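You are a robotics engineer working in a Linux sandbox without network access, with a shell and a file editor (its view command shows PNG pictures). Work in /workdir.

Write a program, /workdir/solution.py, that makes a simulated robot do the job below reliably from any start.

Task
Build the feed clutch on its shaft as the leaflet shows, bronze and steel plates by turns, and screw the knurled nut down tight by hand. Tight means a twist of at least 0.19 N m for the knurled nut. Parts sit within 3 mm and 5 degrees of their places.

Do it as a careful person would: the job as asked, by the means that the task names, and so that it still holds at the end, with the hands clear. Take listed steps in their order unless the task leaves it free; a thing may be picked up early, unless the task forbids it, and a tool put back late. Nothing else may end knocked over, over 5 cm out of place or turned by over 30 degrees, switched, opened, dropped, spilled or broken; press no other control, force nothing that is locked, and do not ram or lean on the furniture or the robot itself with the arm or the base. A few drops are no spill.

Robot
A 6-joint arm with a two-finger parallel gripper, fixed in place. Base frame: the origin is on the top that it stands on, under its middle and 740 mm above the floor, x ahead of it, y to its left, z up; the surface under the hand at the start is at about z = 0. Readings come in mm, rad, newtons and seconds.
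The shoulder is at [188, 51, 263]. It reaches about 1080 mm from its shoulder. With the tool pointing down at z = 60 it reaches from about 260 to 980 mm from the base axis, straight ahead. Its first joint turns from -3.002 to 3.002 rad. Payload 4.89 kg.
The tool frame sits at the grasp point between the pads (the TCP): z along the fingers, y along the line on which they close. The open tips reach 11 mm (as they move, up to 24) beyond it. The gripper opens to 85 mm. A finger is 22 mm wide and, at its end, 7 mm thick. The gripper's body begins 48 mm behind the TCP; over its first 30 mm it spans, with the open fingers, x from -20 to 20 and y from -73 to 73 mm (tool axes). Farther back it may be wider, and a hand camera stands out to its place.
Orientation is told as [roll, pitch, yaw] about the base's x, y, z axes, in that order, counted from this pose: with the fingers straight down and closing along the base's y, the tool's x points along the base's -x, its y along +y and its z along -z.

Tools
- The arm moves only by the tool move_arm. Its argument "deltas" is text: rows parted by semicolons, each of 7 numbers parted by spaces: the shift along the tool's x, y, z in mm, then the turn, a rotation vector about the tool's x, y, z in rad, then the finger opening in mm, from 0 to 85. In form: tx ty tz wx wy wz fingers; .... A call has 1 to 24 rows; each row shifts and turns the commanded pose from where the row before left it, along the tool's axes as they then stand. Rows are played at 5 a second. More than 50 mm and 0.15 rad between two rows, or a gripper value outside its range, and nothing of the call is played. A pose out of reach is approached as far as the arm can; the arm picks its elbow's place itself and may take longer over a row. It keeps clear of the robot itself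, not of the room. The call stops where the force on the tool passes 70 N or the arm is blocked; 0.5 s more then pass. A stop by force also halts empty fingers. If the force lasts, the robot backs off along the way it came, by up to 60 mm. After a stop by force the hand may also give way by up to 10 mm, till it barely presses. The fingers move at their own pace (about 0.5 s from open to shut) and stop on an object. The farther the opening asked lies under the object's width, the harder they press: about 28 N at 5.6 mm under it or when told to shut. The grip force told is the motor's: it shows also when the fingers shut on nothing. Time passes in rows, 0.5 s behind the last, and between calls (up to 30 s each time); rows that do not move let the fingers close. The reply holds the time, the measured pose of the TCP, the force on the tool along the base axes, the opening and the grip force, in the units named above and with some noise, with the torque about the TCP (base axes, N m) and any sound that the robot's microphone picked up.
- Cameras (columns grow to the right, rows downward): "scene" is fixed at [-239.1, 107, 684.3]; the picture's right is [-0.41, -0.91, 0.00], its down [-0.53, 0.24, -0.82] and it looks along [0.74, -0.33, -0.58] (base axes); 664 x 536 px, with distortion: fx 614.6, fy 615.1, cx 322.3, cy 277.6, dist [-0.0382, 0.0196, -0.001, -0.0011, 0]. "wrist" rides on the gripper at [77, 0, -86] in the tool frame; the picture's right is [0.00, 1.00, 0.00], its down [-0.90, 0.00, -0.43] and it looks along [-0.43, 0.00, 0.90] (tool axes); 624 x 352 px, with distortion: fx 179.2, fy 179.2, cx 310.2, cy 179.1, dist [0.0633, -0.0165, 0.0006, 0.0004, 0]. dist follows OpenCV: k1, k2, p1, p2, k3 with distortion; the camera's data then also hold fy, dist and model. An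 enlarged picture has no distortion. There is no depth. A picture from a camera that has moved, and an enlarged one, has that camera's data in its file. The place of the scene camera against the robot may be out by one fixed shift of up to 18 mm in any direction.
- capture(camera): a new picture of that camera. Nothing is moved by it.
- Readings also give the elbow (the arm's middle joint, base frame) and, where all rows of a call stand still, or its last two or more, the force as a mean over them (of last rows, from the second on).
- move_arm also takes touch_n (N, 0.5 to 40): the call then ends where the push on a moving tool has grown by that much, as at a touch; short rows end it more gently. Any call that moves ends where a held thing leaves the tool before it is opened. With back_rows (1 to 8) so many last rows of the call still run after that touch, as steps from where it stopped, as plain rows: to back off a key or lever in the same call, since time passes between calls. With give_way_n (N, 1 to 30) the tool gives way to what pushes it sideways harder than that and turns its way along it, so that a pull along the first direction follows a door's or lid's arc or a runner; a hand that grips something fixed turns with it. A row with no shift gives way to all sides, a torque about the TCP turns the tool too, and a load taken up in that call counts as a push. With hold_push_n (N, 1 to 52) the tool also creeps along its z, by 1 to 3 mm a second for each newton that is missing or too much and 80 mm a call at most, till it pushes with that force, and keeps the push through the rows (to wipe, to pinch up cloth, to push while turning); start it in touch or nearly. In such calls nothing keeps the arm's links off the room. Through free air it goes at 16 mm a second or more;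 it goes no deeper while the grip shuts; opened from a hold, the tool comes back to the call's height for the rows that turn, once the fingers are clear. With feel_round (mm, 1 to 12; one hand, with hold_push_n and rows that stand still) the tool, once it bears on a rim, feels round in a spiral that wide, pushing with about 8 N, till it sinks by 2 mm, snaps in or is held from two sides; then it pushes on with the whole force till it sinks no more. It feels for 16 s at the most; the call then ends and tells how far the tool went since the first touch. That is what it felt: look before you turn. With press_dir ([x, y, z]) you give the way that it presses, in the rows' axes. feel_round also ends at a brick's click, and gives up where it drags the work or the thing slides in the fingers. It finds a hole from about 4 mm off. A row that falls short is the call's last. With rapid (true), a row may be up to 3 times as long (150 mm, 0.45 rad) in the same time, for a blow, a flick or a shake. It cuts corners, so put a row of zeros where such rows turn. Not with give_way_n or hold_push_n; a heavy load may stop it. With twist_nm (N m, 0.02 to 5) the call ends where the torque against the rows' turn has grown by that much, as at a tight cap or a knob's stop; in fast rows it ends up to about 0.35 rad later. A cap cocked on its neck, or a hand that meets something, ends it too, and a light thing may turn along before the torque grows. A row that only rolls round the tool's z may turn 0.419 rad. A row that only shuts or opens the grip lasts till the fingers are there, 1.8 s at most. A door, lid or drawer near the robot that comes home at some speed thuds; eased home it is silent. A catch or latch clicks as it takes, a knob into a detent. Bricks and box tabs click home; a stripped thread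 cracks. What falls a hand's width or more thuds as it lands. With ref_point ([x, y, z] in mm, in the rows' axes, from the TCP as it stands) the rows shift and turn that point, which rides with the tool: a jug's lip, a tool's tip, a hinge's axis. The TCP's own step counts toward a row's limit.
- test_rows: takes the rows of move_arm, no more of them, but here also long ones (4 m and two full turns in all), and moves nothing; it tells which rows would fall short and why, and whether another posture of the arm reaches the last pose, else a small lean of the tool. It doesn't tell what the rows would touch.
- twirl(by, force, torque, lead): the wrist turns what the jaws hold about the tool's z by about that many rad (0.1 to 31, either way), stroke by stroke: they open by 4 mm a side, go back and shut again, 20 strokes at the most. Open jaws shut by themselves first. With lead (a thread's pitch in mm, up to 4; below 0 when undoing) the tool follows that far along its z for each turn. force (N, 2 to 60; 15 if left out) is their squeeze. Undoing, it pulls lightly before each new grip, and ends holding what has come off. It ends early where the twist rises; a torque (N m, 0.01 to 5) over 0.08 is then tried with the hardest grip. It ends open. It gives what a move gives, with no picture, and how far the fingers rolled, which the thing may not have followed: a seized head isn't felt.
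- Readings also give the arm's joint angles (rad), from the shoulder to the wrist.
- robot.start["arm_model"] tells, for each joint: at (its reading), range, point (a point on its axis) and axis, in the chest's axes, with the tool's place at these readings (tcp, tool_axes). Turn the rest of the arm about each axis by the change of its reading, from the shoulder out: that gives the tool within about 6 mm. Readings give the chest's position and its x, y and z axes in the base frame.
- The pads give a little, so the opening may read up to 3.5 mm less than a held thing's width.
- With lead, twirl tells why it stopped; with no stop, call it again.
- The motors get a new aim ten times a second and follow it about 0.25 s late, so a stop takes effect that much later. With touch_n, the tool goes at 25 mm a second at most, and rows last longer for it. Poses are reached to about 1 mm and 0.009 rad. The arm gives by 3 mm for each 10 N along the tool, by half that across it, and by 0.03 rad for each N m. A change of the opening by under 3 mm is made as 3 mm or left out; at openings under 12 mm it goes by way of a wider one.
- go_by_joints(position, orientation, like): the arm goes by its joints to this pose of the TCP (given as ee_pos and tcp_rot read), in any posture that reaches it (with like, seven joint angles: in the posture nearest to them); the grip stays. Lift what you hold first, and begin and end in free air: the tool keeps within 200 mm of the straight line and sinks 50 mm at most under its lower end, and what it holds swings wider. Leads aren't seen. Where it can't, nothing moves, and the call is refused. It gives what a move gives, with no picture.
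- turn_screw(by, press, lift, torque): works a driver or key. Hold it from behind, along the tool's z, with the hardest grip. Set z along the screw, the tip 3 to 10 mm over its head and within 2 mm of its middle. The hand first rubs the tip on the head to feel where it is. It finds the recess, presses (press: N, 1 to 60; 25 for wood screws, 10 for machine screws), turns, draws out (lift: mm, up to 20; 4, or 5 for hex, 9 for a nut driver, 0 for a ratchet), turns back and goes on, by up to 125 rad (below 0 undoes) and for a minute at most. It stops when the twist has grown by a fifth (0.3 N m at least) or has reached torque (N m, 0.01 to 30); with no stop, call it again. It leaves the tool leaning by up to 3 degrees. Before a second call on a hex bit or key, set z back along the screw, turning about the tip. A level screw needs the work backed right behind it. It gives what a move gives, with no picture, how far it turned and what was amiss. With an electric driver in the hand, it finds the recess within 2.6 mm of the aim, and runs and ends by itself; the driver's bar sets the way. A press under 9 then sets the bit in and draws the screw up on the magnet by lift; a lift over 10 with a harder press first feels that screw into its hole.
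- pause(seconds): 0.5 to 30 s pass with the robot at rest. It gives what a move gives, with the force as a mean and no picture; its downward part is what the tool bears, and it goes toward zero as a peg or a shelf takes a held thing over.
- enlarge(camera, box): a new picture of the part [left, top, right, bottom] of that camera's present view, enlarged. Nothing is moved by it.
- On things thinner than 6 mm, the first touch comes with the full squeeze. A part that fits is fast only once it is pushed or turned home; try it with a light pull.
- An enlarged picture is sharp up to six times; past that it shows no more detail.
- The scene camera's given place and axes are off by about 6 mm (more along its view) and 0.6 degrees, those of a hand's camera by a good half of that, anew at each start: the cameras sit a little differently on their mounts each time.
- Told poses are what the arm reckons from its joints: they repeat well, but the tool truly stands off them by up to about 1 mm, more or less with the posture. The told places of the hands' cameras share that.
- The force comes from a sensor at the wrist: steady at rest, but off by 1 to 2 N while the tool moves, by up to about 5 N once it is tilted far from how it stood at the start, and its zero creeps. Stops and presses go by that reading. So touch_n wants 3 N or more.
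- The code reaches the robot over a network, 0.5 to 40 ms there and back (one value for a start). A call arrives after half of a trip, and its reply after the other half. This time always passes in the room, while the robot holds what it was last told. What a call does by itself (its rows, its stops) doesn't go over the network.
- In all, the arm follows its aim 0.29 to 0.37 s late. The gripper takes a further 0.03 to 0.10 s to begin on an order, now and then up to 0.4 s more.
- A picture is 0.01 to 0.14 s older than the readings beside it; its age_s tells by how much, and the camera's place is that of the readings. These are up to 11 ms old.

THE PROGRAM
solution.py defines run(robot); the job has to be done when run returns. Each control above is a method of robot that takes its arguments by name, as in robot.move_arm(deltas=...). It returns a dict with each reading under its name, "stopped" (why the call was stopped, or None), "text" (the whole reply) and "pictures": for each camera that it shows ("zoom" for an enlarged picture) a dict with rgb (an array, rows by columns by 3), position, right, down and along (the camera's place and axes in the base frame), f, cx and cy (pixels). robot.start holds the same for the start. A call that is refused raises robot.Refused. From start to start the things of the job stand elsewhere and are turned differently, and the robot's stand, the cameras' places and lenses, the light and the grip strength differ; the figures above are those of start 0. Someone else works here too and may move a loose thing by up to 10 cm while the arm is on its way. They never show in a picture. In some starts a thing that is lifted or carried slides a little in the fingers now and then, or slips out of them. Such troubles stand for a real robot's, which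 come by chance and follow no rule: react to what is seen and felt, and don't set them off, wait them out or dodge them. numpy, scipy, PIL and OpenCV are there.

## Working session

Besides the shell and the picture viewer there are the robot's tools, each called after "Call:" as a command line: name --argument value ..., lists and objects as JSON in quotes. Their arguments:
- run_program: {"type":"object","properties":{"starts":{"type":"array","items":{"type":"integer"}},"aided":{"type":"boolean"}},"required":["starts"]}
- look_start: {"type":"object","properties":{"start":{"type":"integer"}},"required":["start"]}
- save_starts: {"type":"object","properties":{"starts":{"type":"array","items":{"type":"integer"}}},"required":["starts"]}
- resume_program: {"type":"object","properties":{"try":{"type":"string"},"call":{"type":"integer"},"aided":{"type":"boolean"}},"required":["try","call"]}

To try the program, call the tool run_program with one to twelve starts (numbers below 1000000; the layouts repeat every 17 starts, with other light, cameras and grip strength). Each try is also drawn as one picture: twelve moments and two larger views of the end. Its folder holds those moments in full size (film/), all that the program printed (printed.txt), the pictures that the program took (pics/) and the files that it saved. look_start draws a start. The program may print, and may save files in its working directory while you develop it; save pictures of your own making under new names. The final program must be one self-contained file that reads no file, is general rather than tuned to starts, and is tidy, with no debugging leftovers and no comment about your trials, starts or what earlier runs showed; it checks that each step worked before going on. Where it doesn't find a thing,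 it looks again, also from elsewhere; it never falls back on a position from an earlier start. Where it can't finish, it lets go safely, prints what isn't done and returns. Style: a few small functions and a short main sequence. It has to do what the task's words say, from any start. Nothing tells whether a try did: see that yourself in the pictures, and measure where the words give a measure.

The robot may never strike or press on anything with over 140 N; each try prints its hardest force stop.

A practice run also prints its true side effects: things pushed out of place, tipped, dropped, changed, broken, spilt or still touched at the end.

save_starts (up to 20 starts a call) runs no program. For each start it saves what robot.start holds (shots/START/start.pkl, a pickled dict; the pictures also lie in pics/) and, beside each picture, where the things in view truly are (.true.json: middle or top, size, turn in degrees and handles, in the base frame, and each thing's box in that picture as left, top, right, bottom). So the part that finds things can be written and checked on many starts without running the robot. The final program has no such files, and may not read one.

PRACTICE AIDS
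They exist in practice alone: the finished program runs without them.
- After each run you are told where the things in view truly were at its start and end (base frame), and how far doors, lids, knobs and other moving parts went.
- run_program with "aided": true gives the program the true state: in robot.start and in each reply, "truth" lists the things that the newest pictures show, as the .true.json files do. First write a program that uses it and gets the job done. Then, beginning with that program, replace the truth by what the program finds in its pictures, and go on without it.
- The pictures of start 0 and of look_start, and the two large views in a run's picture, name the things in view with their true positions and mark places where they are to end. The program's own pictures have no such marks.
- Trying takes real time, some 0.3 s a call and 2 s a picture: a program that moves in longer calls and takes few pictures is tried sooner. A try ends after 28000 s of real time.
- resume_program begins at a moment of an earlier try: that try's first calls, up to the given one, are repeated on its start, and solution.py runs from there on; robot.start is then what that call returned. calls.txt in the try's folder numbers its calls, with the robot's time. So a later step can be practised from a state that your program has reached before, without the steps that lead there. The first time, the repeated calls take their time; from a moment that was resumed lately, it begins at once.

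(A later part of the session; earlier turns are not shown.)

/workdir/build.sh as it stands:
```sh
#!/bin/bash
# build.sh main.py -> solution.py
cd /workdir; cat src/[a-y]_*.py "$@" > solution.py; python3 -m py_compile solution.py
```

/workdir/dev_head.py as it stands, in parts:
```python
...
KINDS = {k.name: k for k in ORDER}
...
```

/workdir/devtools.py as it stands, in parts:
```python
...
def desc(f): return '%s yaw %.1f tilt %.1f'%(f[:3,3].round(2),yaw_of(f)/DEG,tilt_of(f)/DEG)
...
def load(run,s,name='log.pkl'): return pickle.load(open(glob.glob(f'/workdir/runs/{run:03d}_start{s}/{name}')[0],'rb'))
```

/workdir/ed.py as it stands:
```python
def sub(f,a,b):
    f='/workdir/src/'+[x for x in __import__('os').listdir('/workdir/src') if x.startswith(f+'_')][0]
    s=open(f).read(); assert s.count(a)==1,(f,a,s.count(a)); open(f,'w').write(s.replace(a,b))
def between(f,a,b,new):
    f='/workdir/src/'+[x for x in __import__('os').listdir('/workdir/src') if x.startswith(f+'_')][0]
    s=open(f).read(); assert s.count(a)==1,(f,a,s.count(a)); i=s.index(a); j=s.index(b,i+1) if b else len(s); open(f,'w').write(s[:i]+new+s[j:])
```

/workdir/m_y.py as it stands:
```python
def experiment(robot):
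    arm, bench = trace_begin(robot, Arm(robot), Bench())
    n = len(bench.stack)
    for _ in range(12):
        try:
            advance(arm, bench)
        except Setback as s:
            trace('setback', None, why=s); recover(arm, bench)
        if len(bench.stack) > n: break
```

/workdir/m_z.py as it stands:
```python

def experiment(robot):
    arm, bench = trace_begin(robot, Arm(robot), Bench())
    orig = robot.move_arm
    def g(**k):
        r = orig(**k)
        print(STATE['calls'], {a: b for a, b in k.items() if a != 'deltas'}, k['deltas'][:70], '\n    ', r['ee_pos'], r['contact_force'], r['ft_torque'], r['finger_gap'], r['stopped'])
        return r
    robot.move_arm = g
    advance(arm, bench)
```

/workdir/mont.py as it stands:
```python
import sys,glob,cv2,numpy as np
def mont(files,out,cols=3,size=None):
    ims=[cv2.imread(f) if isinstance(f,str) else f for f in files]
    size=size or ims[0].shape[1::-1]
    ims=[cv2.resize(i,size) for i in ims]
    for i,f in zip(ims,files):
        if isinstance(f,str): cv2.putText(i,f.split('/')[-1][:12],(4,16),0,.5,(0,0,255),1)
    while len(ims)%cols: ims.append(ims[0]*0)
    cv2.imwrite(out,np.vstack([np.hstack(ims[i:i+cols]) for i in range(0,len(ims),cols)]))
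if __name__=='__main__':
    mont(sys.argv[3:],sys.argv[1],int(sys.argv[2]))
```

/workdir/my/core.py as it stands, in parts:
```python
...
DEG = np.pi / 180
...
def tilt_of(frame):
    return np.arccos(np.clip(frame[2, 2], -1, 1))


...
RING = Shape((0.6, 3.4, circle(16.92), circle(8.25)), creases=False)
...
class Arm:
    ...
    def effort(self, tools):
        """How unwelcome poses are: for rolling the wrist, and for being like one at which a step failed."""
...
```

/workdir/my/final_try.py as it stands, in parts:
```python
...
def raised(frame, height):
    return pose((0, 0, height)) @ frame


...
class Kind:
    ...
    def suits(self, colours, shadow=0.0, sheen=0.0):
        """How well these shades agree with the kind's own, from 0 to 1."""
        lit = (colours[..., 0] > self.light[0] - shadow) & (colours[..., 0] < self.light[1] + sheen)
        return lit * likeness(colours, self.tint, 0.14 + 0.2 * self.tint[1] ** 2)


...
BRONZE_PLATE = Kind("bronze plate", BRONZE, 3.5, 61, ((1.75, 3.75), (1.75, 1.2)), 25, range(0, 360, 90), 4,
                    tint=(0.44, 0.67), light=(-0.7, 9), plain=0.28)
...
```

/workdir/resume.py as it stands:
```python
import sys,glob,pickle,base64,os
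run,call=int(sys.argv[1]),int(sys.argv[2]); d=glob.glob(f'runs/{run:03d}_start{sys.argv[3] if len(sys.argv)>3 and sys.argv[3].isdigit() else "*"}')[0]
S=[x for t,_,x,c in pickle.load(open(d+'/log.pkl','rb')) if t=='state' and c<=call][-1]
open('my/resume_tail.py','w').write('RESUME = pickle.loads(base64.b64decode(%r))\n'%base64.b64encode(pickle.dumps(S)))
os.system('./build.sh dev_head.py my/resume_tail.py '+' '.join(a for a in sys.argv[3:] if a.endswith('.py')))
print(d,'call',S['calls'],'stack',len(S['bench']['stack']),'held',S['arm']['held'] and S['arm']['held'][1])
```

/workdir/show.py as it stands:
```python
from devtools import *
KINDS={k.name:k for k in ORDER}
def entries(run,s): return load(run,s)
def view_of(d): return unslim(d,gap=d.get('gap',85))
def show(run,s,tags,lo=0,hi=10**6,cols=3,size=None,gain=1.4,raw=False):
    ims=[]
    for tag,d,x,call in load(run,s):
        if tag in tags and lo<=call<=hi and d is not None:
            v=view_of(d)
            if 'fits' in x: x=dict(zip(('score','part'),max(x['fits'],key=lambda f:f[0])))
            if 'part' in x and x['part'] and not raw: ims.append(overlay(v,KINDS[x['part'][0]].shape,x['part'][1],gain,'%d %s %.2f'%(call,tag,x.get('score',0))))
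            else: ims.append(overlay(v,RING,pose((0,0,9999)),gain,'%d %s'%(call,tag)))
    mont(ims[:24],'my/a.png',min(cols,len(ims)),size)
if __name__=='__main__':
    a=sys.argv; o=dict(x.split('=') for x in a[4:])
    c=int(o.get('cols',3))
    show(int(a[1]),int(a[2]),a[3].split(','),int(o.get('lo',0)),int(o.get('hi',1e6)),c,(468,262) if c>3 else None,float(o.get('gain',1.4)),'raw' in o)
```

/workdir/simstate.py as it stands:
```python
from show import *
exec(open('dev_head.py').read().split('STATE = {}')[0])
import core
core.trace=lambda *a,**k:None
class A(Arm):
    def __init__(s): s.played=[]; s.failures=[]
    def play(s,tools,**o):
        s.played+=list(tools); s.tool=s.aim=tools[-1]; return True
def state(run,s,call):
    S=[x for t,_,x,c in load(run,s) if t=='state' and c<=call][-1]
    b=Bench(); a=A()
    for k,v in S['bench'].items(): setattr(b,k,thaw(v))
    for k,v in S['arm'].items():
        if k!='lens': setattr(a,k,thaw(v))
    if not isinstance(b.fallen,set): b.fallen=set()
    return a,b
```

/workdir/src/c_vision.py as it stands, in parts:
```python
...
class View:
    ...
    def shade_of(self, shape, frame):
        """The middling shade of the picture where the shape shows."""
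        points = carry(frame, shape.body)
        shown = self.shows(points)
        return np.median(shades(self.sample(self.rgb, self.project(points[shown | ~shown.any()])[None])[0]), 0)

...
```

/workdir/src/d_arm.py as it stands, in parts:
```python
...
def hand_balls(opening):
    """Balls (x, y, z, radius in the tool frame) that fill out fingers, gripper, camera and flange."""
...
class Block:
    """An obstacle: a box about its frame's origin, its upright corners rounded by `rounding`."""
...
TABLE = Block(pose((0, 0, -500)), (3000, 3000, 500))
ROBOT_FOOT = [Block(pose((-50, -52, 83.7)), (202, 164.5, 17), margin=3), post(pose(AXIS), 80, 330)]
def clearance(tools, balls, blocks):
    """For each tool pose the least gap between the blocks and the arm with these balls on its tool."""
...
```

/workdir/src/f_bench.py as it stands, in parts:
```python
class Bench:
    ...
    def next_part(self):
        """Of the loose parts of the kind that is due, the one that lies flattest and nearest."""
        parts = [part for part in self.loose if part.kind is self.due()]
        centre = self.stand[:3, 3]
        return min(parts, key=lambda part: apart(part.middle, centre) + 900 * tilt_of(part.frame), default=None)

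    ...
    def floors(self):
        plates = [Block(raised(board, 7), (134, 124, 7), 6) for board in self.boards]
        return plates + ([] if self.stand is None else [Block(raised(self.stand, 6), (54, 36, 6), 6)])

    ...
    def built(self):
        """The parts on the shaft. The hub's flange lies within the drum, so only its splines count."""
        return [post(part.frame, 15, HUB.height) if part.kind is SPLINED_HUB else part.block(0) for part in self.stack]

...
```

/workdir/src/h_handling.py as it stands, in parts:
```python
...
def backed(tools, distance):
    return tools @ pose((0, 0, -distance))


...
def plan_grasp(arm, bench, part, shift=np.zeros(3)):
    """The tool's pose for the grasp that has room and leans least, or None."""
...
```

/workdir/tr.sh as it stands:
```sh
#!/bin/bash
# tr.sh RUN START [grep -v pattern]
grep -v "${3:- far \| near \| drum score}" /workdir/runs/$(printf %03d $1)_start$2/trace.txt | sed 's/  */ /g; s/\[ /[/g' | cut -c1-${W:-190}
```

```bash
cd /workdir && cat devtools.py | head -30; python3 show.py 57 202 far,fit lo=425 hi=440 cols=3 gain=1.5; cp my/a.png my/b.png; python3 show.py 57 106 far,near lo=340 hi=362 cols=4 gain=1.5; python3 - <<'E'
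import cv2,numpy as np
a,b=cv2.imread('/workdir/my/b.png'),cv2.imread('/workdir/my/a.png')
W=1400; f=lambda x: cv2.resize(x,(W,int(x.shape[0]*W/x.shape[1])))
cv2.imwrite('/workdir/my/a.png',np.vstack([f(a),f(b)]))
E
```

```text
import sys,glob,pickle,json,time,importlib.util,numpy as np,cv2
np.set_printoptions(suppress=True,precision=2,linewidth=170)
src=''.join(open(f).read() for f in sorted(glob.glob('/workdir/src/[a-y]_*.py')))
open('/workdir/my/core.py','w').write(src); sys.path.insert(0,'/workdir/my')
from core import *
from mont import mont
def overlay(view,shape,frame,gain=1.0,text='',up=1):
    im=np.clip(view.rgb[:,:,::-1]*gain,0,255).astype(np.uint8).copy()
    if up!=1: im=cv2.resize(im,None,fx=up,fy=up,interpolation=cv2.INTER_CUBIC)
    _,px,_=view.outline(shape,frame)
    for u in px:
        u=(u+.5)*up-.5
        cv2.circle(im,(int(u[0]*16),int(u[1]*16)),14,(0,255,0),-1,cv2.LINE_AA,4)
    cv2.putText(im,text,(4,im.shape[0]-8),0,.55,(0,0,255),2)
    return im
def desc(f): return '%s yaw %.1f tilt %.1f'%(f[:3,3].round(2),yaw_of(f)/DEG,tilt_of(f)/DEG)
def unslim(d,blockers=True,gap=85):
    T=d['told']
    v=View(dict(rgb=d["rgb"] if d["rgb"].ndim==3 else cv2.imdecode(d["rgb"],1),position=T[:3,3],right=T[:3,0],down=T[:3,1],along=T[:3,2],f=d['f'],cx=d['c'][0],cy=d['c'][1]),blockers=[in_fingers(d['tool'],gap)])
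    v.camera=d['camera'].copy(); v.tool=d['tool']; return v
def load(run,s,name='log.pkl'): return pickle.load(open(glob.glob(f'/workdir/runs/{run:03d}_start{s}/{name}')[0],'rb'))Traceback (most recent call last):
  File "/workdir/show.py", line 17, in <module>
    show(int(a[1]),int(a[2]),a[3].split(','),int(o.get('lo',0)),int(o.get('hi',1e6)),c,(468,262) if c>3 else None,float(o.get('gain',1.4)),'raw' in o)
    ~~~~^^^^^^^^^^^^^^^^^^^^^^^^^^^^^^^^^^^^^^^^^^^^^^^^^^^^^^^^^^^^^^^^^^^^^^^^^^^^^^^^^^^^^^^^^^^^^^^^^^^^^^^^^^^^^^^^^^^^^^^^^^^^^^^^^^^^^^^^^^^^^^
  File "/workdir/show.py", line 9, in show
    v=view_of(d)
  File "/workdir/show.py", line 4, in view_of
    def view_of(d): return unslim(d,gap=d.get('gap',85))
                           ~~~~~~^^^^^^^^^^^^^^^^^^^^^^^
  File "/workdir/devtools.py", line 19, in unslim
    v=View(dict(rgb=d["rgb"] if d["rgb"].ndim==3 else cv2.imdecode(d["rgb"],1),position=T[:3,3],right=T[:3,0],down=T[:3,1],along=T[:3,2],f=d['f'],cx=d['c'][0],cy=d['c'][1]),blockers=[in_fingers(d['tool'],gap)])
TypeError: View.__init__() missing 1 required positional argument: 'gains'
Traceback (most recent call last):
  File "/workdir/show.py", line 17, in <module>
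    show(int(a[1]),int(a[2]),a[3].split(','),int(o.get('lo',0)),int(o.get('hi',1e6)),c,(468,262) if c>3 else None,float(o.get('gain',1.4)),'raw' in o)
    ~~~~^^^^^^^^^^^^^^^^^^^^^^^^^^^^^^^^^^^^^^^^^^^^^^^^^^^^^^^^^^^^^^^^^^^^^^^^^^^^^^^^^^^^^^^^^^^^^^^^^^^^^^^^^^^^^^^^^^^^^^^^^^^^^^^^^^^^^^^^^^^^^^
  File "/workdir/show.py", line 9, in show
    v=view_of(d)
  File "/workdir/show.py", line 4, in view_of
    def view_of(d): return unslim(d,gap=d.get('gap',85))
                           ~~~~~~^^^^^^^^^^^^^^^^^^^^^^^
  File "/workdir/devtools.py", line 19, in unslim
    v=View(dict(rgb=d["rgb"] if d["rgb"].ndim==3 else cv2.imdecode(d["rgb"],1),position=T[:3,3],right=T[:3,0],down=T[:3,1],along=T[:3,2],f=d['f'],cx=d['c'][0],cy=d['c'][1]),blockers=[in_fingers(d['tool'],gap)])
TypeError: View.__init__() missing 1 required positional argument: 'gains'
```

View /workdir/my/a.png

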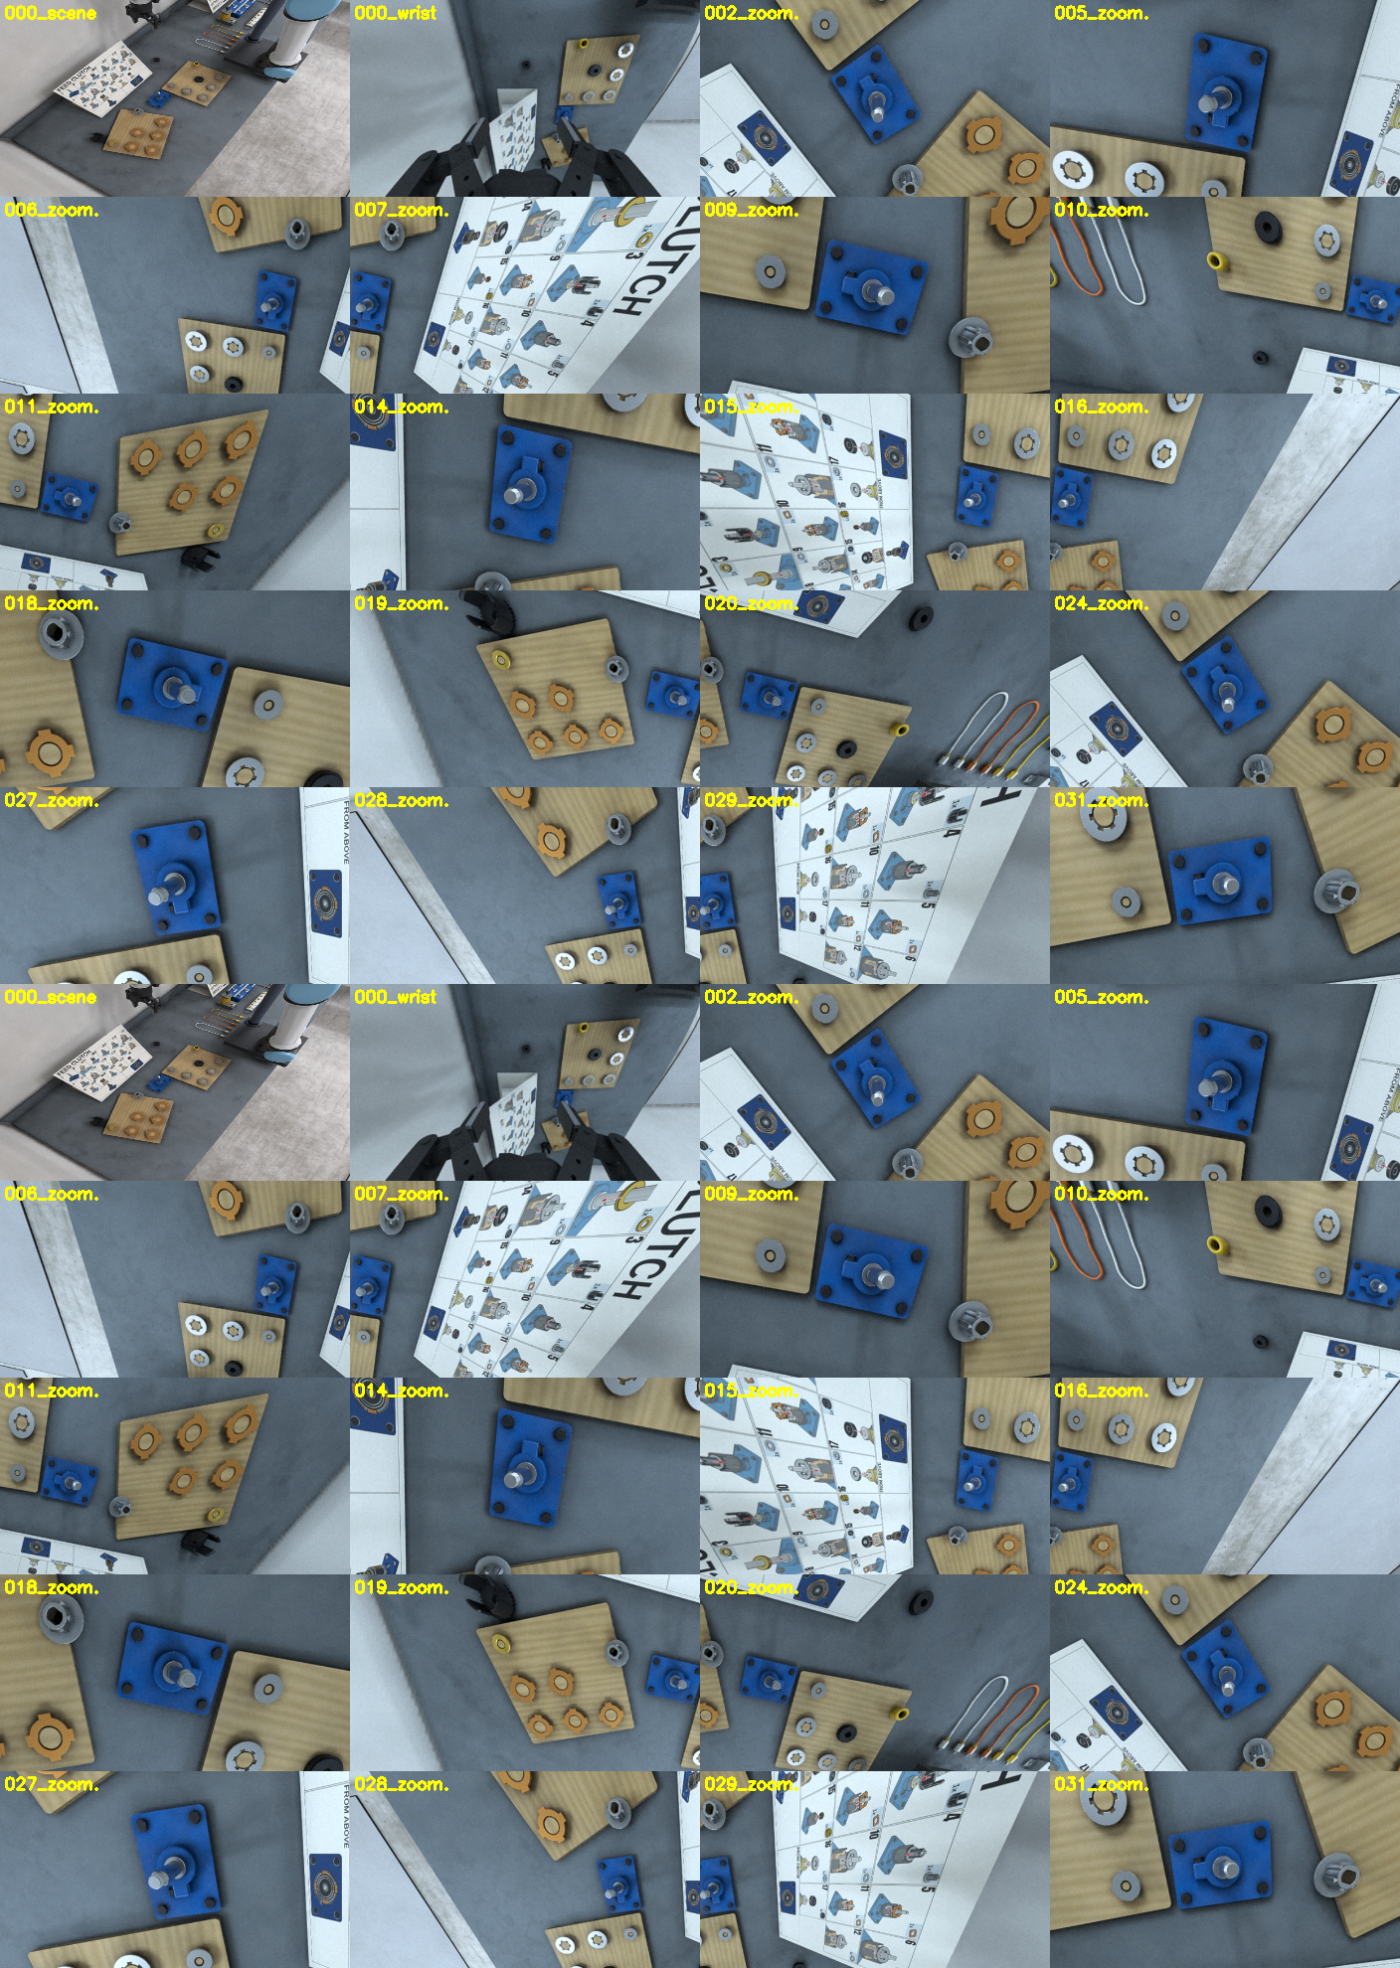

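```bash
cd /workdir && sed -i "s/cy=d\['c'\]\[1\]),blockers/cy=d['c'][1]),1,blockers/" devtools.py && python3 show.py 57 202 far,fit lo=429 hi=440 cols=4 gain=1.5 && cp my/a.png my/b.png && python3 show.py 57 106 far,near lo=340 hi=362 cols=4 gain=1.5 && python3 - <<'E'
import cv2,numpy as np
a,b=cv2.imread('/workdir/my/b.png'),cv2.imread('/workdir/my/a.png')
W=1400; f=lambda x: cv2.resize(x,(W,int(x.shape[0]*W/x.shape[1])))
cv2.imwrite('/workdir/my/c.png',np.vstack([f(a),f(b)]))
E
```

```text
(no output)
```

View /workdir/my/c.png

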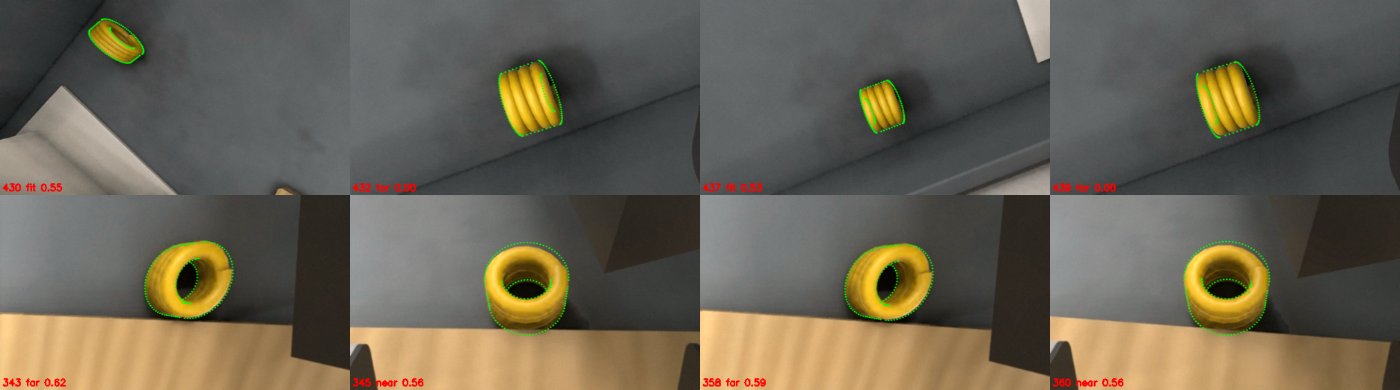

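```bash
cd /workdir && cat > t46.py <<'E'
from simstate import *
# colour statistics of every well fitted view, by kind
import collections
D=collections.defaultdict(list)
for d in sorted(glob.glob('runs/057_start*')):
    s=int(d.split('start')[1]); L=load(57,s)
    grey=[x for t,_,x,c in L if t=='state'][-1]['bench']['grey']
    for tag,v,x,c in L:
        if tag in('far','near','held','seated') and v is not None and (x['score']>.4 or (s==202 and tag=='far')):
            k=KINDS[x['part'][0]]; V=view_of(v); sh=V.shade_of(k.shape,x['part'][1])-grey
            gains=(1,1.6) if sh[0]>.55 else (1,)
            ok=max(k.suits(sh*(1,g,g),shadow=.3,sheen=.6) for g in gains)
            D[k.name].append((*sh,ok,s,c))
for k,v in D.items():
    v=np.array(v); print(k,len(v),'tint',KINDS[k].tint,'min',v[:,:4].min(0),'med',np.median(v[:,:3],0),'max',v[:,:3].max(0))
v=np.array(D['clutch spring']); print(v[v[:,3]<.5])
a,b=state(57,106,341); p=b.next_part(); L=load(57,106)
p.frame=[x for t,_,x,c in L if t=='near' and c==345][0]['part'][1]
a.aim=a.tool=[v for t,v,x,c in L if t=='near' and c==345][0]['tool']
g=plan_grasp(a,b,p); print(g.round(2),'board',desc(b.boards[0]),desc(b.boards[1]))
for n,B in (('foot',ROBOT_FOOT),('floors',b.floors()),('table',[TABLE])): print(n,[clearance(backed(g,k)[None],hand_balls(43),B)[0].round(1) for k in (0,5,10,20,30)])
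E
python3 t46.py; python3 resume.py 57 343 106 m_z.py
```

```text
thrust ring 54 tint (0.23, 0.73) min [-0.65  0.07  0.47  0.21] med [-0.02  0.23  0.82] max [0.26 0.24 0.87]
clutch drum 49 tint (0.03, 0.03) min [-1.25 -0.05 -0.02  0.66] med [-1.05  0.01  0.02] max [-0.63  0.06  0.1 ]
splined hub 54 tint (0.07, 0.09) min [-0.4   0.01  0.    0.57] med [-0.03  0.03  0.02] max [0.29 0.05 0.05]
bronze plate 246 tint (0.44, 0.67) min [-0.54  0.35  0.53  0.66] med [-0.12  0.44  0.71] max [0.63 0.45 0.78]
steel plate 239 tint (0.03, 0.03) min [-0.47 -0.   -0.01  0.  ] med [0.23 0.04 0.04] max [1.21 0.42 2.73]
pressure plate 52 tint (0.03, 0.03) min [-1.07  0.   -0.01  0.92] med [-0.8   0.03  0.01] max [-0.01  0.05  0.04]
clutch spring 64 tint (0.23, 1.12) min [-0.49  0.05  1.11  0.14] med [-0.09  0.23  1.29] max [0.22 0.25 1.67]
spring collar 42 tint (0.03, 0.03) min [0.   0.01 0.   0.96] med [0.28 0.04 0.04] max [1.   0.05 0.05]
knurled nut 64 tint (0.03, 0.03) min [-1.05 -0.   -0.    0.92] med [-0.82  0.03  0.01] max [-0.03  0.05  0.03]
[[ -0.12   0.22   1.47   0.46 132.   330.  ]
 [  0.15   0.23   1.46   0.46 202.   319.  ]
 [  0.12   0.23   1.59   0.24 202.   332.  ]
 [  0.11   0.23   1.53   0.34 202.   335.  ]
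 [  0.2    0.23   1.66   0.15 202.   432.  ]
 [  0.17   0.22   1.61   0.21 202.   439.  ]
 [  0.16   0.22   1.67   0.14 202.   536.  ]
 [  0.16   0.22   1.67   0.14 202.   576.  ]]
[[  -0.5     0.44   -0.75  134.32]
 [   0.24    0.9     0.36 -234.36]
 [   0.83    0.     -0.56   25.73]
 [   0.      0.      0.      1.  ]] board [ 780.66 -269.64    0.01] yaw 3.2 tilt 0.0 [ 285.5  -237.53    0.01] yaw 162.8 tilt 0.0
foot [np.float64(8.2), np.float64(8.4), np.float64(9.6), np.float64(14.6), np.float64(15.2)]
floors [np.float64(0.5), np.float64(-1.1), np.float64(0.6), np.float64(2.4), np.float64(8.0)]
table [np.float64(5.3), np.float64(8.1), np.float64(10.9), np.float64(16.5), np.float64(22.1)]
runs/057_start106 call 341 stack 13 held None
```

```bash
cd /workdir && python3 - <<'E'
from ed import sub
sub('b','''    """Lightness, red over green and green over blue, all as logarithms."""
''','''    """Lightness, red over green and green over blue, as logarithms. A deep yellow has too little blue to measure."""
''')
sub('b','''red - green, green - blue], -1)''','''red - green, np.minimum(green - blue, 1.3)], -1)''')
sub('h','''        above = np.minimum(clearance(tools, wide, floors), clearance(tools, shut, floors))
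        merit = np.minimum(room, 6) - awkward - ranks - 0.2 * arm.effort(tools) - (tools[:, 2, 2] > -0.62)
''','''        above = np.min([clearance(backed(tools, back), wide, floors) for back in (0, 4, 8, 14, 20)], 0)
        above = np.minimum(above, clearance(tools, shut, floors))
        merit = np.minimum(room, 6) - awkward - ranks - 0.2 * arm.effort(tools) - (tools[:, 2, 2] > -0.62)
        merit -= 0.5 * np.maximum(2.5 - above, 0)
''')
E
cat > t47.py <<'E'
from simstate import *
import importlib.util
sp=importlib.util.spec_from_file_location('old','my/final_v2.py'); O=importlib.util.module_from_spec(sp); sys.modules['old']=O; sp.loader.exec_module(O)
import core, types
old=types.FunctionType(O.plan_grasp.__code__,core.__dict__,'f',O.plan_grasp.__defaults__)
from multiprocessing import Pool
def one(a):
    run,s=a; L=load(run,s); out=[]; n=0
    for t,v,x,c in L:
        if t=='near' and x['score']>.28:
            a,b=state(run,s,c); p=b.next_part()
            if p is None: continue
            p.frame=x['part'][1]; a.aim=a.tool=v['tool']; n+=1
            g0,g1=old(a,b,p),plan_grasp(a,b,p)
            f=lambda g: None if g is None else 'lean %.0f z %.1f floor %.1f'%(np.arccos(-(inv(g)@p.frame)[2,2].clip(-1,1))/DEG,g[2,3],min(clearance(backed(g,k)[None],hand_balls(p.kind.width+12),b.floors())[0] for k in (0,4,8,14)))
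            if (g0 is None)!=(g1 is None) or (g0 is not None and not np.allclose(g0,g1)): out.append(f'{s} {c} {p.kind.name} tilt {tilt_of(p.frame)/DEG:.0f}: {f(g0)} -> {f(g1)}')
    return n,out
if __name__=='__main__':
    J=[(r,int(d.split('start')[1])) for r in (44,57) for d in sorted(glob.glob(f'runs/{r:03d}_start*'))]
    R=Pool(4).map(one,J); print(sum(r[0] for r in R),'grasps')
    for r in R: print('\n'.join(r[1][:4]),end='\n' if r[1] else '')
    for s in (197,):
        for t,v,x,c in load(57,s):
            if t=='held' and x['part'][0]=='thrust ring':
                grey=[x for t,_,x,c in load(57,s) if t=='state'][-1]['bench']['grey']; print(c,x['score'],view_of(v).shade_of(RING,x['part'][1])-grey)
E
time python3 t47.py
```

```text
399 grasps
106 345 clutch spring tilt 0: lean 56 z 25.7 floor -1.1 -> lean 56 z 29.8 floor 1.4
106 465 clutch spring tilt 0: lean 56 z 25.7 floor -0.2 -> lean 56 z 29.8 floor 2.4
106 544 clutch spring tilt 0: lean 48 z 32.0 floor -0.8 -> lean 56 z 29.8 floor 1.5
106 556 clutch spring tilt 0: lean 48 z 32.0 floor -0.6 -> lean 56 z 29.8 floor 1.8
132 324 clutch spring tilt 31: lean 0 z 31.0 floor 5.0 -> lean 0 z 31.0 floor 4.9
197 362 steel plate tilt 21: lean 0 z 40.4 floor 3.3 -> lean 0 z 40.4 floor 5.8
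197 477 knurled nut tilt 43: lean 8 z 30.1 floor 2.6 -> lean 8 z 30.1 floor 3.3
217 315 clutch spring tilt 32: lean 0 z 30.7 floor 5.1 -> lean 0 z 30.7 floor 4.9
79 0.8984812580487259 [-0.14  0.24  0.81]
93 0.4810750442728235 [-0.13  0.23  0.69]
106 0.5804340718835194 [-0.65  0.07  0.47]
123 0.896881838498113 [-0.19  0.24  0.81]
real	0m54.759s
user	1m26.501s
sys	0m0.671s
```

```bash
cd /workdir && W=130 ./tr.sh 57 197 zzz | sed -n 3,22p; python3 - <<'E'
import pickle
from ed import sub
s=open('dev_head.py').read()
if 'gains' not in s: print('gains are carried by the snapshot through vars(arm)')
E
python3 resume.py 57 343 106 m_y.py
```

```text
71 far score=0.72 part=thrust ring [894.5 -330.4 24. ] yaw 0.5 tilt 0.0
73 near score=0.71 part=thrust ring [893.7 -330.6 24. ] yaw 0.5 tilt 0.0
76 gripped gap=33.30 off=[0.02 0.15 -0.27] lean=0.00
79 held score=0.90 part=thrust ring [570.5 -326.5 146.5] yaw -14.2 tilt 0.5 expected=[570.3 -326.2 146.3]
83 lowered short=-0.63 at=[0.51 0.08 67.37]
87 seated score=0.75 part=thrust ring [568.7 -324.3 39. ] yaw -0.3 tilt 0.8 off=[-1.21 1.12 4.96]
90 gripped gap=32.70 off=[0.11 -0.07 0.14] lean=32.00
93 held score=0.48 part=thrust ring [564.4 -319.6 146.1] yaw -0.5 tilt 1.7 expected=[570. -324.7 146.5]
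98 lowered short=97.95 at=[0.71 -1.05 132.47]
99 pressed turn=0 short=97.05
100 pressed turn=3 short=97.15
101 pressed turn=-6 short=97.05
102 pressed turn=10 short=97.05
103 pressed turn=-14 short=97.15
104 pressed turn=7 short=97.05
106 held score=0.58 part=thrust ring [571. -325.5 140. ] yaw -0.6 tilt 23.2 expected=[570.1 -324.8 142.3]
106 setback why=the thrust ring is not to be made out in the fingers
108 put part=thrust ring [684. -291.7 35.4] yaw 15.2 tilt 15.2 stop=stopped in row 3: the force on the tool 
113 far score=0.81 part=thrust ring [671.4 -289.5 24. ] yaw 1.4 tilt 0.0
115 near score=0.82 part=thrust ring [675.5 -287.6 14. ] yaw -0.0 tilt 0.0
gains are carried by the snapshot through vars(arm)
runs/057_start106 call 341 stack 13 held None
```

Call:
resume_program --try "057_start106" --call 341

```text
start 106: the program ran to its end; ended at 693 s after 158 calls; force stops 0; side effects: none; picture: runs/058_start106/film.png
truly, at the start (base frame, mm): thrust ring middle [877.0, -358.0, 26.0], turned -177.0 degrees; clutch drum middle [884.0, -484.0, 24.0], turned 125.0 degrees; splined hub middle [557.0, -389.0, 21.0], turned 165.0 degrees; lugged bronze plate middle [867.0, -178.0, 26.0], turned 167.0 degrees; splined steel plate middle [396.0, -182.0, 26.0], turned 180.0 degrees; lugged bronze plate middle [775.0, -183.0, 26.0], turned 175.0 degrees; splined steel plate middle [308.0, -155.0, 26.0], turned -146.0 degrees; lugged bronze plate middle [684.0, -188.0, 26.0], turned -177.0 degrees; splined steel plate middle [220.0, -128.0, 26.0], turned -112.0 degrees; lugged bronze plate middle [872.0, -268.0, 26.0], turned -169.0 degrees; splined steel plate middle [369.0, -268.0, 26.0], turned -78.0 degrees; lugged bronze plate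 middle [780.0, -273.0, 26.0], turned -161.0 degrees; pressure plate middle [209.0, -266.0, 21.0], turned 69.0 degrees; clutch spring middle [120.0, -227.0, 12.0], turned 95.0 degrees; spring collar middle [343.0, -354.0, 27.0], turned 163.0 degrees; knurled nut middle [238.0, -475.0, 7.0], turned -165.0 degrees
truly, at the end (base frame, mm): clutch drum middle [520.0, -275.0, 62.0], turned 96.0 degrees; lugged bronze plate middle [520.0, -275.0, 79.0], turned 96.0 degrees; lugged bronze plate middle [520.0, -275.0, 66.0], turned -176.0 degrees; lugged bronze plate middle [520.0, -275.0, 54.0], turned -177.0 degrees; lugged bronze plate middle [520.0, -276.0, 73.0], turned -174.0 degrees; lugged bronze plate middle [520.0, -275.0, 60.0], turned -174.0 degrees; pressure plate middle [520.0, -275.0, 87.0], turned 125.0 degrees; clutch spring middle [520.0, -275.0, 105.0], turned -37.0 degrees; spring collar middle [344.0, -354.0, 27.0], turned 163.0 degrees; knurled nut middle [238.0, -475.0, 7.0], turned -165.0 degrees; leaflet middle [531.0, -555.0, 133.0], turned -179.0 degrees; parts board middle [283.0, -236.0, 14.0], turned 163.0 degrees; parts board middle [780.0, -268.0, 14.0], turned -177.0 degrees
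```

```bash
cd /workdir && W=140 ./tr.sh 58 106 ' seated score=0.[12]' | head -30; echo; for d in runs/04[04]_start{38,55} runs/034_start21; do [ -f $d/trace.txt ] && grep -A3 'near.*clutch spring' $d/trace.txt | cut -c1-110 | head -5; done
```

```text
343 far score=0.62 part=clutch spring [121.2 -227.8 0. ] yaw 1.9 tilt 0.0
345 near score=0.56 part=clutch spring [121.2 -227.9 0. ] yaw 0.6 tilt 0.0
348 setback why=the fingers met something on the way to the clutch spring
353 survey missing=[]
355 far score=0.59 part=clutch spring [121.2 -228.3 0. ] yaw -1.4 tilt 0.0
357 near score=0.57 part=clutch spring [121.3 -227.8 0. ] yaw 1.5 tilt 0.0
360 setback why=the fingers met something on the way to the clutch spring
400 survey missing=['clutch spring']
400 setback why=the clutch spring is nowhere to be seen
457 survey missing=[]
460 far score=0.49 part=clutch spring [117. -224.9 7.6] yaw 138.3 tilt 37.1
462 near score=0.48 part=clutch spring [122.4 -229.2 0. ] yaw 7.5 tilt 0.0
465 gripped gap=32.00 off=[-0.07 -0.56 0.56] lean=56.00
466 ! move_arm t=637 F=[-0.2, -0.3, -3.3] gap=32.0 out of reach, approached as far as the arm can: row 1 (row 1: the arm would meet the robo
469 put part=clutch spring [676.6 -290.4 14.3] yaw -105.2 tilt 0.1 stop=stopped in row 10: the force on the tool
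473 far score=0.64 part=clutch spring [678.7 -290. 14. ] yaw 1.2 tilt 0.0
475 near score=0.65 part=clutch spring [678.8 -289.6 14. ] yaw 8.8 tilt 0.0
478 gripped gap=30.80 off=[-0.03 -0.48 -0.19] lean=0.00
481 held score=0.72 part=clutch spring [522.3 -278.1 148.4] yaw -0.7 tilt 10.9 expected=[520.7 -275.4 146.2]
483 lowered short=21.24 at=[0.45 -0.97 115.43]
484 pressed turn=0 short=21.14
485 pressed turn=3 short=20.64
486 pressed turn=-6 short=20.84
487 pressed turn=10 short=20.14
488 pressed turn=-14 short=15.64
489 lowered short=4.54 at=[0.45 -1.63 98.71]
490 pressed turn=0 short=3.44
491 pressed turn=3 short=3.24
492 pressed turn=-6 short=2.94
493 pressed turn=10 short=2.94

311 near score=0.69 part=clutch spring [ 118.8 -223.7    4.5] yaw 113.5 tilt 23.8
314 gripped gap=29.90 off=[ 0.35 -0.36  1.86] lean=24.00
317 held score=0.62 part=clutch spring [ 519.  -277.4  145.1] yaw 120.5 tilt 8.5 expected=[ 519.6 -275.9  145.
318   ! move_arm t=447 F=[-1.4, -2.5, -0.5] gap=0.0 stopped in row 2: the held thing left the tool; the comman
```

```bash
cd /workdir && python3 resume.py 57 343 106 m_z.py
```

```text
runs/057_start106 call 341 stack 13 held None
```

Call:
resume_program --try "057_start106" --call 341

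```text
start 106: the program ran to its end; ended at 499 s after 7 calls; force stops 0; side effects: none; picture: runs/059_start106/film.png
truly, at the start (base frame, mm): thrust ring middle [877.0, -358.0, 26.0], turned -177.0 degrees; clutch drum middle [884.0, -484.0, 24.0], turned 125.0 degrees; splined hub middle [557.0, -389.0, 21.0], turned 165.0 degrees; lugged bronze plate middle [867.0, -178.0, 26.0], turned 167.0 degrees; splined steel plate middle [396.0, -182.0, 26.0], turned 180.0 degrees; lugged bronze plate middle [775.0, -183.0, 26.0], turned 175.0 degrees; splined steel plate middle [308.0, -155.0, 26.0], turned -146.0 degrees; lugged bronze plate middle [684.0, -188.0, 26.0], turned -177.0 degrees; splined steel plate middle [220.0, -128.0, 26.0], turned -112.0 degrees; lugged bronze plate middle [872.0, -268.0, 26.0], turned -169.0 degrees; splined steel plate middle [369.0, -268.0, 26.0], turned -78.0 degrees; lugged bronze plate middle [780.0, -273.0, 26.0], turned -161.0 degrees; pressure plate middle [209.0, -266.0, 21.0], turned 69.0 degrees; clutch spring middle [120.0, -227.0, 12.0], turned 95.0 degrees; spring collar middle [343.0, -354.0, 27.0], turned 163.0 degrees; knurled nut middle [238.0, -475.0, 7.0], turned -165.0 degrees
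truly, at the end (base frame, mm): clutch drum middle [520.0, -275.0, 62.0], turned 96.0 degrees; lugged bronze plate middle [520.0, -275.0, 79.0], turned 96.0 degrees; pressure plate middle [520.0, -275.0, 87.0], turned 125.0 degrees; clutch spring middle [120.0, -227.0, 12.0], turned 95.0 degrees; spring collar middle [343.0, -354.0, 27.0], turned 163.0 degrees; knurled nut middle [238.0, -475.0, 7.0], turned -165.0 degrees; parts board middle [283.0, -236.0, 14.0], turned 163.0 degrees; white tube end middle [-11.0, -216.0, 6.0], turned -180.0 degrees; white oil tube middle [-36.0, -322.0, 3.0]; white tube end middle [-61.0, -216.0, 6.0], turned 180.0 degrees; orange tube end middle [-103.0, -216.0, 6.0], turned -180.0 degrees; orange oil tube middle [-128.0, -322.0, 3.0]; orange tube end middle [-153.0, -216.0, 6.0], turned 180.0 degrees; yellow tube end middle [-195.0, -216.0, 6.0], turned 180.0 degrees
342 {} -0.11230 0.10552 -35.97867 0.00000 -0.00000 -0.00000 85.00000; 0.00000 
     [163.4, -354.7, 161.2] [-0.4, -0.7, 0.0] [0.08, -0.04, 0.0] 85.1 None
344 {} -12.73471 -21.45822 0.02052 0.00000 0.00000 -0.02446 85.00000; -12.206 
     [171.1, -241.1, 50.7] [0.0, -1.4, -1.8] [0.16, 0.22, -0.1] 85.1 None
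346 {} 1.48421 -4.72806 5.97299 -0.09515 -0.00291 0.06457 43.00000; 1.25943 - 
     [157.7, -247.5, 47.3] [0.2, -1.5, -1.4] [0.19, 0.17, -0.1] 42.8 None
347 {'touch_n': 6} -0.08679 0.13351 30.19038 -0.00181 0.00101 -0.00020 43.00000 
     [143.8, -239.9, 35.9] [-1.3, -0.5, -0.8] [0.15, 0.11, -0.05] 42.8 stopped in row 1: the force on the tool changed by as much as was asked; the commanded pose now lies on the row's line, as far along as the tool got
348 {} 0.15524 0.06951 -33.87234 0.00110 0.00138 -0.00345 43.00000 
     [169.1, -252.9, 55.2] [-0.8, -0.7, -1.4] [0.11, 0.12, -0.07] 42.8 None
Traceback (most recent call last):
  File "solution.py", line 1831, in run
    experiment(robot)
    ~~~~~~~~~~^^^^^^^
  File "solution.py", line 1846, in experiment
    advance(arm, bench)
    ~~~~~~~^^^^^^^^^^^^
  File "solution.py", line 1713, in advance
    pick_up(arm, bench, bench.next_part())
    ~~~~~~~^^^^^^^^^^^^^^^^^^^^^^^^^^^^^^^
  File "solution.py", line 1343, in pick_up
    take(arm, bench, part)
    ~~~~^^^^^^^^^^^^^^^^^^
  File "solution.py", line 1285, in take
    raise Setback(f"the fingers met something on the way to the {kind.name}")
<run_path>.Setback: the fingers met something on the way to the clutch spring
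```

```bash
cd /workdir && python3 - <<'E'
from ed import sub
sub('f','''    def floors(self):
        plates = [Block(raised(board, 7), (134, 124, 7), 6) for board in self.boards]
''','''    def floors(self, wider=0):
        plates = [Block(raised(board, 7), (134, 124, 7), 6 + wider) for board in self.boards]
''')
sub('f','''        return [TABLE, *self.floors(), *([] if kind is BRONZE_PLATE else self.built())]''','''        return [TABLE, *self.floors(wider=4), *([] if kind is BRONZE_PLATE else self.built())]''')
sub('h','''for back in (0, 4, 8, 14, 20)], 0)''','''for back in range(0, 25, 4)], 0)''')
E
time python3 t47.py | head -24;  python3 resume.py 57 343 106 m_y.py
```

```text
399 grasps
132 324 clutch spring tilt 31: lean 0 z 31.0 floor 5.0 -> lean 0 z 31.0 floor 4.9
188 431 knurled nut tilt 27: lean 0 z 30.2 floor 5.8 -> lean 0 z 30.2 floor 4.1
197 362 steel plate tilt 21: lean 0 z 40.4 floor 3.3 -> lean 0 z 40.4 floor 5.8
217 315 clutch spring tilt 32: lean 0 z 30.7 floor 5.1 -> lean 0 z 30.7 floor 4.9
79 0.8984812580487259 [-0.14  0.24  0.81]
93 0.4810750442728235 [-0.13  0.23  0.69]
106 0.5804340718835194 [-0.65  0.07  0.47]
123 0.896881838498113 [-0.19  0.24  0.81]
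runs/057_start106 call 341 stack 13 held None
real	1m8.634s
user	1m46.888s
sys	0m0.791s
```

Call:
resume_program --try "057_start106" --call 341

```text
start 106: the program ran to its end; ended at 692 s after 186 calls; force stops 0; side effects: none; picture: runs/060_start106/film.png
truly, at the start (base frame, mm): thrust ring middle [877.0, -358.0, 26.0], turned -177.0 degrees; clutch drum middle [884.0, -484.0, 24.0], turned 125.0 degrees; splined hub middle [557.0, -389.0, 21.0], turned 165.0 degrees; lugged bronze plate middle [867.0, -178.0, 26.0], turned 167.0 degrees; splined steel plate middle [396.0, -182.0, 26.0], turned 180.0 degrees; lugged bronze plate middle [775.0, -183.0, 26.0], turned 175.0 degrees; splined steel plate middle [308.0, -155.0, 26.0], turned -146.0 degrees; lugged bronze plate middle [684.0, -188.0, 26.0], turned -177.0 degrees; splined steel plate middle [220.0, -128.0, 26.0], turned -112.0 degrees; lugged bronze plate middle [872.0, -268.0, 26.0], turned -169.0 degrees; splined steel plate middle [369.0, -268.0, 26.0], turned -78.0 degrees; lugged bronze plate middle [780.0, -273.0, 26.0], turned -161.0 degrees; pressure plate middle [209.0, -266.0, 21.0], turned 69.0 degrees; clutch spring middle [120.0, -227.0, 12.0], turned 95.0 degrees; spring collar middle [343.0, -354.0, 27.0], turned 163.0 degrees; knurled nut middle [238.0, -475.0, 7.0], turned -165.0 degrees
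truly, at the end (base frame, mm): clutch drum middle [520.0, -275.0, 62.0], turned 96.0 degrees; lugged bronze plate middle [520.0, -275.0, 79.0], turned 96.0 degrees; pressure plate middle [520.0, -275.0, 87.0], turned 125.0 degrees; clutch spring middle [120.0, -227.0, 12.0], turned 95.0 degrees; spring collar middle [343.0, -354.0, 27.0], turned 163.0 degrees; knurled nut middle [238.0, -475.0, 7.0], turned -165.0 degrees; parts board middle [283.0, -236.0, 14.0], turned 163.0 degrees; white oil tube middle [-36.0, -322.0, 3.0]
```

```bash
cd /workdir; W=160 ./tr.sh 60 106 zzz | head -80; ls runs | tail -8
```

```text
343 far score=0.62 part=clutch spring [121.1 -227.9 0. ] yaw 2.7 tilt 0.0
345 near score=0.00 part=clutch spring [117.3 -229.9 2.4] yaw -147.3 tilt 15.8
345 setback why=the clutch spring has moved
353 survey missing=[]
355 far score=0.59 part=clutch spring [121.3 -228. 0. ] yaw 0.2 tilt 0.0
357 near score=0.54 part=clutch spring [121.2 -227.9 0. ] yaw 5.1 tilt 0.0
357 setback why=there is no room to take hold of the clutch spring
397 survey missing=['clutch spring']
397 setback why=the clutch spring is nowhere to be seen
400 seated score=0.16 part=clutch spring [521. -275.8 93.3] yaw 180.0 tilt 0.2 off=[-0.04 0. -0.44]
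402 seated score=0.14 part=clutch spring [521.1 -275.8 94.4] yaw 179.9 tilt 0.1 off=[0.05 -0.01 0.75]
404 seated score=0.15 part=clutch spring [521.1 -275.8 93.2] yaw 179.8 tilt 0.1 off=[0.05 -0.01 -0.5 ]
454 survey missing=[]
456 far score=0.00 part=clutch spring [143.4 -223.2 15.2] yaw -16.6 tilt 82.2
456 setback why=the clutch spring is no longer where it was seen
464 survey missing=[]
466 far score=0.00 part=clutch spring [116. -241.6 0. ] yaw -0.1 tilt 0.0
466 setback why=the clutch spring is no longer where it was seen
508 survey missing=['clutch spring']
508 setback why=the clutch spring is nowhere to be seen
511 seated score=0.15 part=clutch spring [521. -275.8 93.9] yaw -179.9 tilt 0.3 off=[-0.08 0.08 0.21]
513 seated score=0.11 part=clutch spring [521. -275.8 94.5] yaw 179.9 tilt 0.0 off=[-0.01 0.01 0.83]
515 seated score=0.15 part=clutch spring [521.1 -275.8 94.2] yaw 179.9 tilt 0.0 off=[0.02 -0.01 0.48]
527 survey missing=[]
cpu 50
057_start197
057_start201
057_start202
057_start217
057_start70
058_start106
059_start106
060_start106
```

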